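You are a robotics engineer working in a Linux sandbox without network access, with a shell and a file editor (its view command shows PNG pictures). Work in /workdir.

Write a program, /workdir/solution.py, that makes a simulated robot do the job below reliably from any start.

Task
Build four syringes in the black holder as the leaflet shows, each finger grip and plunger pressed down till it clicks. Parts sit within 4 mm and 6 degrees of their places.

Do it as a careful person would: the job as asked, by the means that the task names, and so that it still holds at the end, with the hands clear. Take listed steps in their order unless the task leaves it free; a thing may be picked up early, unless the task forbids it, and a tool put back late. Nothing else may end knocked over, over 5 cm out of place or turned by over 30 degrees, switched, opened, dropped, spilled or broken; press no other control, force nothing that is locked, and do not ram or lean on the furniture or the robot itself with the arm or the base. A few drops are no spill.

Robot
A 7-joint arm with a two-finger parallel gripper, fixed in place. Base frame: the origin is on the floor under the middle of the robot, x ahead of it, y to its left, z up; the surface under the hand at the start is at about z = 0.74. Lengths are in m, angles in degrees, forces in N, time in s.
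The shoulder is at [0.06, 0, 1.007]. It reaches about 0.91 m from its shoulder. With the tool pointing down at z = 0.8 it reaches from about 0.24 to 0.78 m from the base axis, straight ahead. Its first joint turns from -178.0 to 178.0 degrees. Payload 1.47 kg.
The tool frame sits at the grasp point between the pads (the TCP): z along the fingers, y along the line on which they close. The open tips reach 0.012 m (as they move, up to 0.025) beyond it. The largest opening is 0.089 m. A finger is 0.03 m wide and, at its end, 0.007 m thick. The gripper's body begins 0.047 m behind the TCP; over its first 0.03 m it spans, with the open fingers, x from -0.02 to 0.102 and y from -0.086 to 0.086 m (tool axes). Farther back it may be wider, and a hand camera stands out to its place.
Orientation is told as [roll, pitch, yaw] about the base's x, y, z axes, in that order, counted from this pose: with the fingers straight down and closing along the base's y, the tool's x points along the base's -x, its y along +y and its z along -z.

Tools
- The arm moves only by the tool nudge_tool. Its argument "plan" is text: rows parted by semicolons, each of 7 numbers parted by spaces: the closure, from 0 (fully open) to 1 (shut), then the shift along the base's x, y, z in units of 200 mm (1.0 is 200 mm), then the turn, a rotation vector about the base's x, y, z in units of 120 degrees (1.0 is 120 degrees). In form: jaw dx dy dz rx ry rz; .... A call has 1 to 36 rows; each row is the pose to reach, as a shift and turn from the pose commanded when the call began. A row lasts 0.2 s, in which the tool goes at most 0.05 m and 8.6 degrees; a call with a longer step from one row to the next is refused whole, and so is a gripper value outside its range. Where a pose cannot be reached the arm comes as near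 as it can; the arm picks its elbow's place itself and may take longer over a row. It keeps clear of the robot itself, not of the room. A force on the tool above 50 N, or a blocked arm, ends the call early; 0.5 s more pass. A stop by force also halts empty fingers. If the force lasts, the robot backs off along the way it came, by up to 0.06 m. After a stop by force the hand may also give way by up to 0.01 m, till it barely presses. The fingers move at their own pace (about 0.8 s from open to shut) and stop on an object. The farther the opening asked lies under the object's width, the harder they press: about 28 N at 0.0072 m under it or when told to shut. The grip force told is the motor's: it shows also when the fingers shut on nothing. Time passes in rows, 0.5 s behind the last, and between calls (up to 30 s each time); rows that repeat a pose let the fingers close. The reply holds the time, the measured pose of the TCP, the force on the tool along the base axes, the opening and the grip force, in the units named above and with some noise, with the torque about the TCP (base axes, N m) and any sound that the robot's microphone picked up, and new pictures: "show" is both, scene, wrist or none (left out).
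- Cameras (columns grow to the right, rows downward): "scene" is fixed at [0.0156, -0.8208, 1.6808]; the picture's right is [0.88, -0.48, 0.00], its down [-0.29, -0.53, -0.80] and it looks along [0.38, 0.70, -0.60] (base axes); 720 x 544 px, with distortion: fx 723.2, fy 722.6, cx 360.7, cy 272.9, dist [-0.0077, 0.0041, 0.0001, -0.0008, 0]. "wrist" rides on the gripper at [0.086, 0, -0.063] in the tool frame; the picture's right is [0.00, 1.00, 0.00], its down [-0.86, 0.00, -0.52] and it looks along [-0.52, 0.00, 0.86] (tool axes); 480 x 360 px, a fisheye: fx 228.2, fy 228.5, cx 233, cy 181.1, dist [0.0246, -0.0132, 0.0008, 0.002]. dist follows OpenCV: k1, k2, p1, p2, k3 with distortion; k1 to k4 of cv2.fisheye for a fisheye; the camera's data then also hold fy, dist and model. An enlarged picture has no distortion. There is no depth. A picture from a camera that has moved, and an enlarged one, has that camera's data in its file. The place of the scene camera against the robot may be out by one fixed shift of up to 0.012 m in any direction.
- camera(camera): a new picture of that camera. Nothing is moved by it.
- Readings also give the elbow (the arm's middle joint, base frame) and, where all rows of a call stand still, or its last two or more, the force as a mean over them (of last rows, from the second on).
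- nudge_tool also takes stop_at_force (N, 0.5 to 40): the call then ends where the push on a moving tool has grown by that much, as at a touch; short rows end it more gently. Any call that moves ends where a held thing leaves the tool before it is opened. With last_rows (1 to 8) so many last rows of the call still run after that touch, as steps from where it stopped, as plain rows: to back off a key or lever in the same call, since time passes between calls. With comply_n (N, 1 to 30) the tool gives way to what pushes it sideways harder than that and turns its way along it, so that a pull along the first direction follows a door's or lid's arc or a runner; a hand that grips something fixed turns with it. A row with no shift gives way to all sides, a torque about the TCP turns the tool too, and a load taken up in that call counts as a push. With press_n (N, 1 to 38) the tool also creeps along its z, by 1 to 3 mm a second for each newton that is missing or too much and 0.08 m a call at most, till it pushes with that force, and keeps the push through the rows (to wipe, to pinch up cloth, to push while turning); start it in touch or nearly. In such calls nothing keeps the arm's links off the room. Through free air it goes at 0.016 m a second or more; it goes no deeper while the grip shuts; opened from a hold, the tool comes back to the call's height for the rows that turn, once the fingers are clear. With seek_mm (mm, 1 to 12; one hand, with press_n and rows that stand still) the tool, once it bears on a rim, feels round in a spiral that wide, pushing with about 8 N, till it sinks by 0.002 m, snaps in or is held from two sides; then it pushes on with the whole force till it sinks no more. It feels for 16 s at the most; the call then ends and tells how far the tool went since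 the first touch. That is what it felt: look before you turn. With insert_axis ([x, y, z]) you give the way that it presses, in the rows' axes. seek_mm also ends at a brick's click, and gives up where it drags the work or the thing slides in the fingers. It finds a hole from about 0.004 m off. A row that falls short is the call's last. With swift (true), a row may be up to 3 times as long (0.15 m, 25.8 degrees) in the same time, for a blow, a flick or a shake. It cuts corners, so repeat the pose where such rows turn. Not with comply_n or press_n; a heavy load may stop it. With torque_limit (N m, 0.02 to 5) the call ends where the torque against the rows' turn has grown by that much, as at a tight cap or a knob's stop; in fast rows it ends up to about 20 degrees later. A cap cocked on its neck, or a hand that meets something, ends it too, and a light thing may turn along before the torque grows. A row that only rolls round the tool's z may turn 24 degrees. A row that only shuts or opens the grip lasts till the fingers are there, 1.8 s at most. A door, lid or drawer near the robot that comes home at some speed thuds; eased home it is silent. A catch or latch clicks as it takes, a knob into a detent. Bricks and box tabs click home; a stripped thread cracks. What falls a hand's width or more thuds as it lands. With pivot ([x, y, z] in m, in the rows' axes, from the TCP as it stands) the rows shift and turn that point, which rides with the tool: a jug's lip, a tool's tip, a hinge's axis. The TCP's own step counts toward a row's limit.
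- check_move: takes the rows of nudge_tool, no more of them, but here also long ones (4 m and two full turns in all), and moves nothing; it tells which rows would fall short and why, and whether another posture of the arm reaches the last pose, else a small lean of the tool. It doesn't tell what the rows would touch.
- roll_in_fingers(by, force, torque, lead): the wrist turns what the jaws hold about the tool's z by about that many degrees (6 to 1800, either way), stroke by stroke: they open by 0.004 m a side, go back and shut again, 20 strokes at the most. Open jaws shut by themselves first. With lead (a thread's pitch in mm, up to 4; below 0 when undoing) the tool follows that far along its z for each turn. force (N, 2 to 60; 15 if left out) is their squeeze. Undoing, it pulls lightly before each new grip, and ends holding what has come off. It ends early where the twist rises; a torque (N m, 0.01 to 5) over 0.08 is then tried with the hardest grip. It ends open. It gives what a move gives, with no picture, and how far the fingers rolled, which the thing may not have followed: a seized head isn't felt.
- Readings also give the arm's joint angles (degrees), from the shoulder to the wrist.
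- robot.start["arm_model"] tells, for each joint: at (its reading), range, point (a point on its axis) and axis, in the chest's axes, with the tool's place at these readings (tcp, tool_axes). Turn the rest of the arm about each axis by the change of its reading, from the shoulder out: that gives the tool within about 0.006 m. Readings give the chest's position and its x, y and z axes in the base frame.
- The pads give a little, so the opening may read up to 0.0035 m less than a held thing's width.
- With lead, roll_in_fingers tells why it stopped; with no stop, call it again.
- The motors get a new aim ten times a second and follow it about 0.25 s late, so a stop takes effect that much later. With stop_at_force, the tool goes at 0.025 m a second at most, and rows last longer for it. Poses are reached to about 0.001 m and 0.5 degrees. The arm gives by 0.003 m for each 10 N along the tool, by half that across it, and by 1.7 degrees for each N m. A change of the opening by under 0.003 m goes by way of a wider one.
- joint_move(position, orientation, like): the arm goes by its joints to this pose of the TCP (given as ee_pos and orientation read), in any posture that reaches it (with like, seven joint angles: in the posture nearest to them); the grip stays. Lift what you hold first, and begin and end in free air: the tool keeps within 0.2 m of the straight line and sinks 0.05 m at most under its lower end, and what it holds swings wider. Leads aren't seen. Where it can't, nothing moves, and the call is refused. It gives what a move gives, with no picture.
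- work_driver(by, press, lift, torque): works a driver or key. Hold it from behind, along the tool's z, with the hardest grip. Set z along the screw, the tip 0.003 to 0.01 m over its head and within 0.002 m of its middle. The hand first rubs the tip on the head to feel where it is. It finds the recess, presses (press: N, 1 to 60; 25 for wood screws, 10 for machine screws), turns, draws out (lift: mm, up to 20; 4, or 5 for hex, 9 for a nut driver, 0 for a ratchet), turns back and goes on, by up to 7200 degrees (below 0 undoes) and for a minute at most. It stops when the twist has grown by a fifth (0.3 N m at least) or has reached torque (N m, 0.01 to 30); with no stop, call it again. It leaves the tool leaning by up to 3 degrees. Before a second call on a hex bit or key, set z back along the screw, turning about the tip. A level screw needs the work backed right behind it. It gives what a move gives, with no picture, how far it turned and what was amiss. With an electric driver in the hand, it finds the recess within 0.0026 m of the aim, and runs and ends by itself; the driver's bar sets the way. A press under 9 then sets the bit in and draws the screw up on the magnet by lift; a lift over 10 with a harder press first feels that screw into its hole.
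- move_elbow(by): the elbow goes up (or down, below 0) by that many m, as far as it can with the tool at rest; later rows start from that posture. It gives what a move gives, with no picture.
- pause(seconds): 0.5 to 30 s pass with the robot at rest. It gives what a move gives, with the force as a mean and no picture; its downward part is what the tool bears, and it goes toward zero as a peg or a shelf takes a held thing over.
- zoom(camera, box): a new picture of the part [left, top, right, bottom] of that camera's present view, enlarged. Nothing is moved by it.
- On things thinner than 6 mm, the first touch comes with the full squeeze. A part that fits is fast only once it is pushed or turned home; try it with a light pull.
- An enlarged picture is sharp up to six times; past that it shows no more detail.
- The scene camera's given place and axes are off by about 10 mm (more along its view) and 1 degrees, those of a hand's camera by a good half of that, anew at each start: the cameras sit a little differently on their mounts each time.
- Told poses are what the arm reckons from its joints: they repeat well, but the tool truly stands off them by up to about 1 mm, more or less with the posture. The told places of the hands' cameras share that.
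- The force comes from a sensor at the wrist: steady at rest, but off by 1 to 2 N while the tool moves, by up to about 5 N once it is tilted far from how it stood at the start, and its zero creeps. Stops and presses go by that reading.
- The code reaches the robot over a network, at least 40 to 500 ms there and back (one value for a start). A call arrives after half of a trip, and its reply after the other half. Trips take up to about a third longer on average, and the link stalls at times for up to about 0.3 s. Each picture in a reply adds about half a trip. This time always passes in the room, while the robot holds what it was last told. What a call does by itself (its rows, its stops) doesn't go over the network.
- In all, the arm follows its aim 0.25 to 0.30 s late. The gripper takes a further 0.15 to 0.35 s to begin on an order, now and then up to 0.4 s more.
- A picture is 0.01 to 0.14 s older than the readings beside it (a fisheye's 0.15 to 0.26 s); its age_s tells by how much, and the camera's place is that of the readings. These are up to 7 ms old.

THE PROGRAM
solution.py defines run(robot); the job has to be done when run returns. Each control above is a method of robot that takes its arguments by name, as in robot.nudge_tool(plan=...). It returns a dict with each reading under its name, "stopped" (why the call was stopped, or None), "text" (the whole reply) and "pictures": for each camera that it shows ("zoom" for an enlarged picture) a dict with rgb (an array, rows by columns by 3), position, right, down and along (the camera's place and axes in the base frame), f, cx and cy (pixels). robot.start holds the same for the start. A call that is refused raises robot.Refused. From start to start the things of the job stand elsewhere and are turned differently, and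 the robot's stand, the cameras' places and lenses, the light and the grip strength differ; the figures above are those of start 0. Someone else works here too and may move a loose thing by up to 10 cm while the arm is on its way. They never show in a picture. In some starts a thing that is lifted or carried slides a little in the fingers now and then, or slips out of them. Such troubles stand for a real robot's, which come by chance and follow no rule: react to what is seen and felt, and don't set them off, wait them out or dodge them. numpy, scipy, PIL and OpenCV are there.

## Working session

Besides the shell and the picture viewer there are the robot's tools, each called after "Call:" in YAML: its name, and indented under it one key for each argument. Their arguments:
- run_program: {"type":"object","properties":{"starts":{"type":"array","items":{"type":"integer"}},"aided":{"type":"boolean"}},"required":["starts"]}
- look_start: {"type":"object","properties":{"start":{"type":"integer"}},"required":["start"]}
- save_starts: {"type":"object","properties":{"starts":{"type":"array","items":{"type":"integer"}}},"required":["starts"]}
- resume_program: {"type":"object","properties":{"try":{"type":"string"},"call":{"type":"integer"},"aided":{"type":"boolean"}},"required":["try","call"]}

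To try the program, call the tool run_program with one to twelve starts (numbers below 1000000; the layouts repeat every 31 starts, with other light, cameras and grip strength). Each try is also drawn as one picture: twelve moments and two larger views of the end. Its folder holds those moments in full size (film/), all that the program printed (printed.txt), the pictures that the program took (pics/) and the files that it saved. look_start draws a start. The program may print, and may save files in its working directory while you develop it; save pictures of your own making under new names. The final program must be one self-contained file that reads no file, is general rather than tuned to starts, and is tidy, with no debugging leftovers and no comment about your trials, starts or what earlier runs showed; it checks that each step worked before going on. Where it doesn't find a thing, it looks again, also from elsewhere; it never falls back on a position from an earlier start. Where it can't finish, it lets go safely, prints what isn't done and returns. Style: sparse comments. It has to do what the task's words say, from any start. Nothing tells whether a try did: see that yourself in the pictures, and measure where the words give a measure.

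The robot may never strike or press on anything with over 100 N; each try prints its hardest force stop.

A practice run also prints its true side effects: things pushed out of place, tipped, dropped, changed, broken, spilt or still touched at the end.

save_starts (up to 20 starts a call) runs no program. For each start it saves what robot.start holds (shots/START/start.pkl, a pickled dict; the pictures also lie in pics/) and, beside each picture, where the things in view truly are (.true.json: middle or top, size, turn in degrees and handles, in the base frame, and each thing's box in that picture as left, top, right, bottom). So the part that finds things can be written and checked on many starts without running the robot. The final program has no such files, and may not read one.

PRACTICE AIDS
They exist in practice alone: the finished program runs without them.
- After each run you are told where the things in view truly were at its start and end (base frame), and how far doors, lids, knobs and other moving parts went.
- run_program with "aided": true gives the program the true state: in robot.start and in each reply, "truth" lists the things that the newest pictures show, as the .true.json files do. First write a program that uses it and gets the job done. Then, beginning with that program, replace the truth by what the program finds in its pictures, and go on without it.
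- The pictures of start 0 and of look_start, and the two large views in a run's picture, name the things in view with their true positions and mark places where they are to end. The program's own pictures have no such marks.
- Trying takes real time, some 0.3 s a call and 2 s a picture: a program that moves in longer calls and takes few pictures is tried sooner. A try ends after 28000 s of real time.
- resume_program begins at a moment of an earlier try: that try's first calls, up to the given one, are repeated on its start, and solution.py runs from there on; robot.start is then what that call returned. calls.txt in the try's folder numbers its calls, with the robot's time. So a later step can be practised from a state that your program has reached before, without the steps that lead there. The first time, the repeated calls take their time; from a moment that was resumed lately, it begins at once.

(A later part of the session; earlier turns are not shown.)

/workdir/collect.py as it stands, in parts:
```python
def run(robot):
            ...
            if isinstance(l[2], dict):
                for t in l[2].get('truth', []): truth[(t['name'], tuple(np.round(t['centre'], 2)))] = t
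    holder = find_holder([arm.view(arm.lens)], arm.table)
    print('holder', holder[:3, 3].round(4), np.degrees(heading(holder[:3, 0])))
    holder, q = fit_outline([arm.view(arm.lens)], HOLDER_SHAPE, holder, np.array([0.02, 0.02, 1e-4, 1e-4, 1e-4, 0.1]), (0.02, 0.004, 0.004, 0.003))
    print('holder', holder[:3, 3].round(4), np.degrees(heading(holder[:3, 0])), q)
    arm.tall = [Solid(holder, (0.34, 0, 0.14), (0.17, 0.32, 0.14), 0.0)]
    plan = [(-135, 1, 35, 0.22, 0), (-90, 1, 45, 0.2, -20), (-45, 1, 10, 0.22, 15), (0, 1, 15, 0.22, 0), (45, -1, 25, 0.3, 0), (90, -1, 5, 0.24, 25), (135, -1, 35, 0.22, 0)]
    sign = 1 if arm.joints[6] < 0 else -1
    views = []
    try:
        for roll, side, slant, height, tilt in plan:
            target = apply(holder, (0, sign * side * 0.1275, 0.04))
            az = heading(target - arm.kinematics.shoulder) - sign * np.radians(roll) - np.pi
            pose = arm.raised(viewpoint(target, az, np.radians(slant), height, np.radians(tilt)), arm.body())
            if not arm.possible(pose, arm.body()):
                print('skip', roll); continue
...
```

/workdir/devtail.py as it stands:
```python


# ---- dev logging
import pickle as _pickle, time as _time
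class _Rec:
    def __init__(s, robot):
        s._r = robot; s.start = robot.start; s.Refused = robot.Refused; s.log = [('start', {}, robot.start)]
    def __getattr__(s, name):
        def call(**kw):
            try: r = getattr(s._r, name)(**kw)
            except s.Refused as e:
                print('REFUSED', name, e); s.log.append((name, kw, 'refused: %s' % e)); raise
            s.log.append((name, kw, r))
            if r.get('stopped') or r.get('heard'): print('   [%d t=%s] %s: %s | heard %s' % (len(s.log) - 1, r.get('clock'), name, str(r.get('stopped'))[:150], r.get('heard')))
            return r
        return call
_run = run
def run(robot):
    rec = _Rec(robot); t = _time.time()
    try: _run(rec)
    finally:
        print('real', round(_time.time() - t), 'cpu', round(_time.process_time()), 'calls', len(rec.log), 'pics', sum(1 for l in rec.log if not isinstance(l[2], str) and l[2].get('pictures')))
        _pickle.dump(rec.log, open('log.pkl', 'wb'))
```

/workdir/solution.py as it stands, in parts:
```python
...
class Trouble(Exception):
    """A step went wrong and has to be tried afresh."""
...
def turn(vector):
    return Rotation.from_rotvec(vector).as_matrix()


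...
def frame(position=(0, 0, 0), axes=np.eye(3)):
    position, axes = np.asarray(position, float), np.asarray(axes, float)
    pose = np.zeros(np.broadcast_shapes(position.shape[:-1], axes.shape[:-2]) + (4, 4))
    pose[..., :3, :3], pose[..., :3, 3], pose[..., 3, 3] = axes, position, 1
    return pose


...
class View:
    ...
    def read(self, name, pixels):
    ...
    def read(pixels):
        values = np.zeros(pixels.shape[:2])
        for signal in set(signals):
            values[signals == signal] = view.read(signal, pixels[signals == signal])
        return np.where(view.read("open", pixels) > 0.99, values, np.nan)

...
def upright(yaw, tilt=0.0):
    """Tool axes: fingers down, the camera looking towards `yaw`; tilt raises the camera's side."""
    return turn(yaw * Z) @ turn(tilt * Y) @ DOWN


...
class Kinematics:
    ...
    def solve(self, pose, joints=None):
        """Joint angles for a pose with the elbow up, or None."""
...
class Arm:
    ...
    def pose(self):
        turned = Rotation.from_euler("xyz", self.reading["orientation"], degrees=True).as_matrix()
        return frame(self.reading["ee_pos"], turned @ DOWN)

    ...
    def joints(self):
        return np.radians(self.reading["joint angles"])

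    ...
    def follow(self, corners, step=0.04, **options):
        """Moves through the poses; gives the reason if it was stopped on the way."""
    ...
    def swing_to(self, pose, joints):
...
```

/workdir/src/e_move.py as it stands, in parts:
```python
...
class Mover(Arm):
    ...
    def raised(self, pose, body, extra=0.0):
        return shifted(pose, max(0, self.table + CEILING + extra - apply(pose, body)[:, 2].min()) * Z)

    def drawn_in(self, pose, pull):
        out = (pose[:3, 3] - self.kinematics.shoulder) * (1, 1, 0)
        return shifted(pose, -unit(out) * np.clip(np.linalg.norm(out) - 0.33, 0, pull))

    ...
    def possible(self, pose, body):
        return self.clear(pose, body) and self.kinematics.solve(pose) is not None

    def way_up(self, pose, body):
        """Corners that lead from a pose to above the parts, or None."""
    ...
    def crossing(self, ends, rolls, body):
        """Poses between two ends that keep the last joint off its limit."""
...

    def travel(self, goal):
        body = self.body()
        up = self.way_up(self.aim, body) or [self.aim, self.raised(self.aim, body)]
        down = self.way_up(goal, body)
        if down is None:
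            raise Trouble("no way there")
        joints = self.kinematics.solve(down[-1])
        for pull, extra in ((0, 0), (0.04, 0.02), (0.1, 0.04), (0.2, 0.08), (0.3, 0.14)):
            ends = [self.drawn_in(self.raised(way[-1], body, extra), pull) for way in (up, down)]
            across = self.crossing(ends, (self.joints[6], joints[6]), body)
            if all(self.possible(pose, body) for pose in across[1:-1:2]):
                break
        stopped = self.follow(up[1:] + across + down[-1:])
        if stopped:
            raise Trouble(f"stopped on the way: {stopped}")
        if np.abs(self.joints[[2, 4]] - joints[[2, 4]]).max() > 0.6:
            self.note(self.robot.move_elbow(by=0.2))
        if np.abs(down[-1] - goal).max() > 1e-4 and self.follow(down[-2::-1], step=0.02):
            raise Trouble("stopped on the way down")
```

View /workdir/v/a.png

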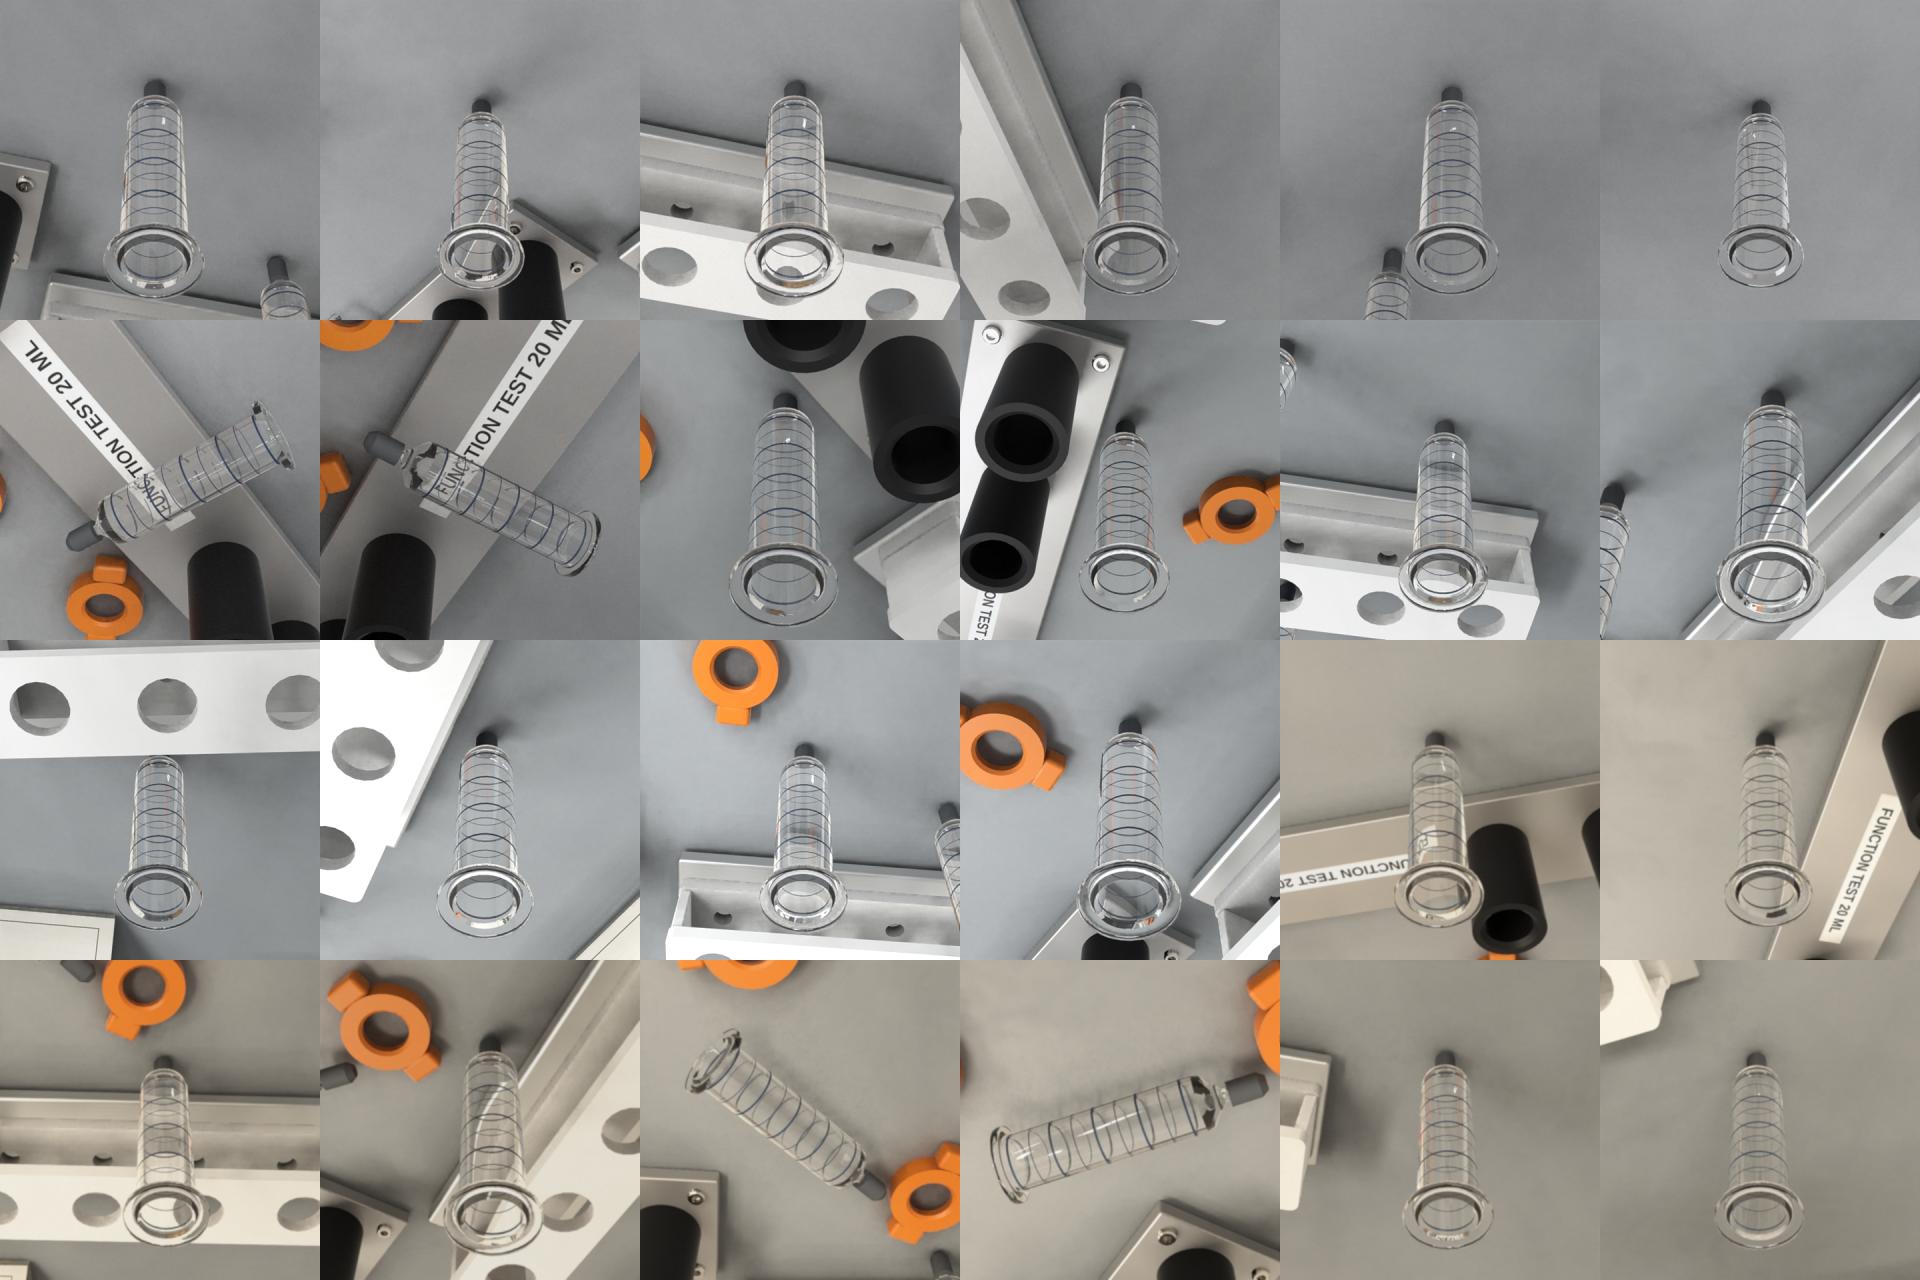

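View /workdir/v/b.png

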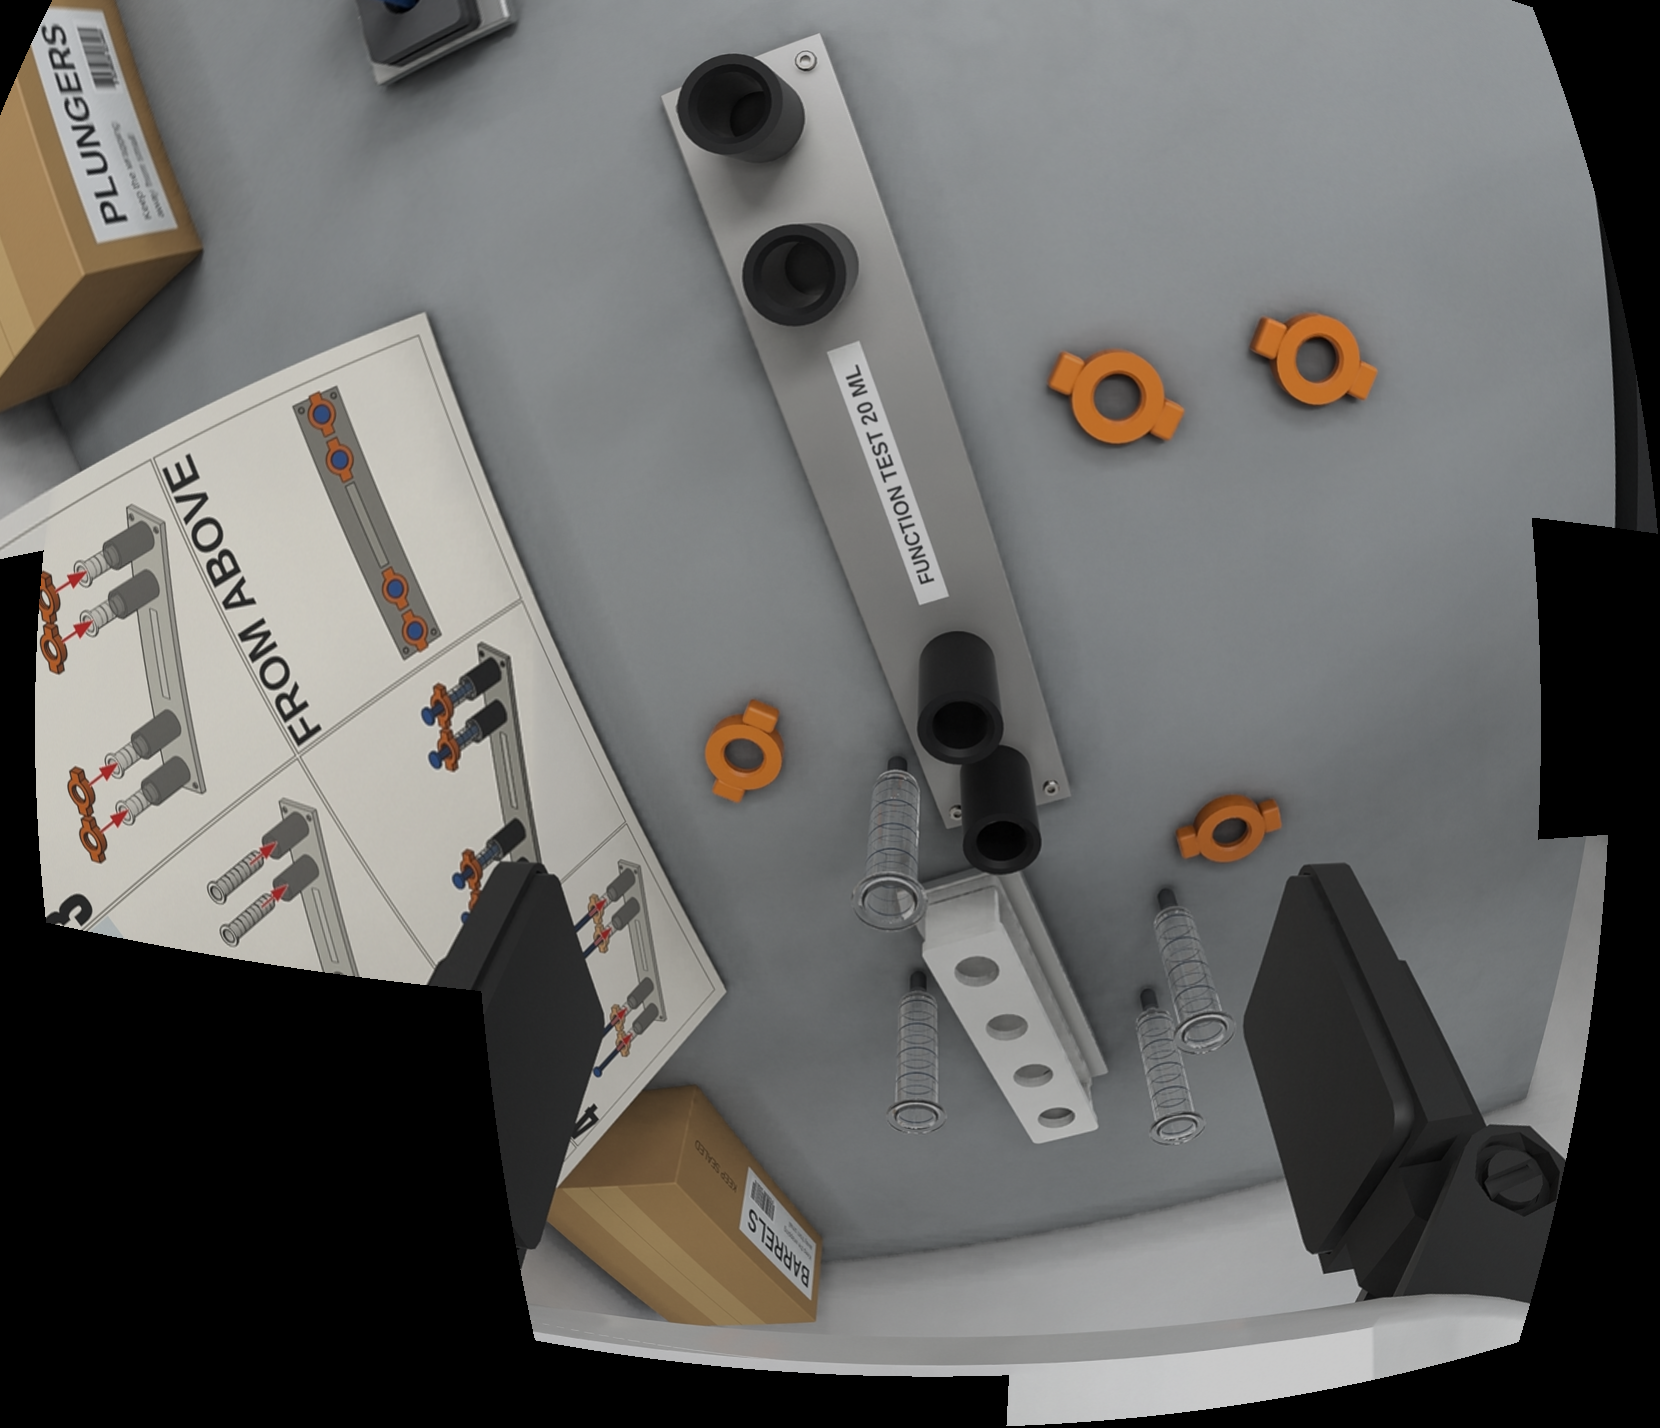

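```bash
cd /workdir && python3 - <<'EOF'
p='/workdir/src/e_move.py'; s=open(p).read()
old=s[s.index("    def travel(self, goal):"):]
new='''    def cross(self, goal):
        """Rises and goes over to a pose above the parts; gives the reason if it was stopped."""
        body = self.body()
        up = self.way_up(self.aim, body) or [self.aim, self.raised(self.aim, body)]
        rolls = self.joints[6], self.kinematics.solve(goal)[6]
        for pull, extra in ((0, 0), (0.04, 0.02), (0.1, 0.04), (0.2, 0.08), (0.3, 0.14)):
            across = self.crossing([self.drawn_in(self.raised(end, body, extra), pull) for end in (up[-1], goal)],
                                   rolls, body)
            if all(self.possible(pose, body) for pose in across[1:-1:2]):
                break
        return self.follow(up[1:] + across + [goal])

    def unwind(self):
        """Brings the arm to its plain posture, high above the table."""
        bearing = self.kinematics.bearing(self.pose)
        home = frame(self.kinematics.shoulder * (1, 1, 0) + 0.42 * turn(bearing * Z) @ X + (self.table + 0.33) * Z,
                     upright(bearing - np.clip(self.joints[6], -2.2, 2.2) - np.pi))
        self.cross(home)
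        if self.pose[2, 3] > self.table + 0.28:
            self.swing_to(home, self.kinematics.solve(home))

    def travel(self, goal):
        down = self.way_up(goal, self.body())
        if down is None:
            raise Trouble("no way there")
        if self.cross(down[-1]) or np.abs(self.joints[[0, 2, 4]]).max() > 2.0:
            self.unwind()
            if self.cross(down[-1]):
                raise Trouble("stopped on the way")
        if np.abs(down[-1] - goal).max() > 1e-4 and self.follow(down[-2::-1], step=0.02):
            raise Trouble("stopped on the way down")
'''
s=s.replace(old,new)
open(p,'w').write(s)
p='/workdir/collect.py'; s=open(p).read()
s=s.replace("    sign = 1 if","    if abs(arm.joints[2]) > 0.4: arm.unwind()\n    sign = 1 if")
open(p,'w').write(s)
EOF
cat src/*.py collect.py devtail.py > solution.py && python3 -c "import solution"
```

```text
(no output)
```

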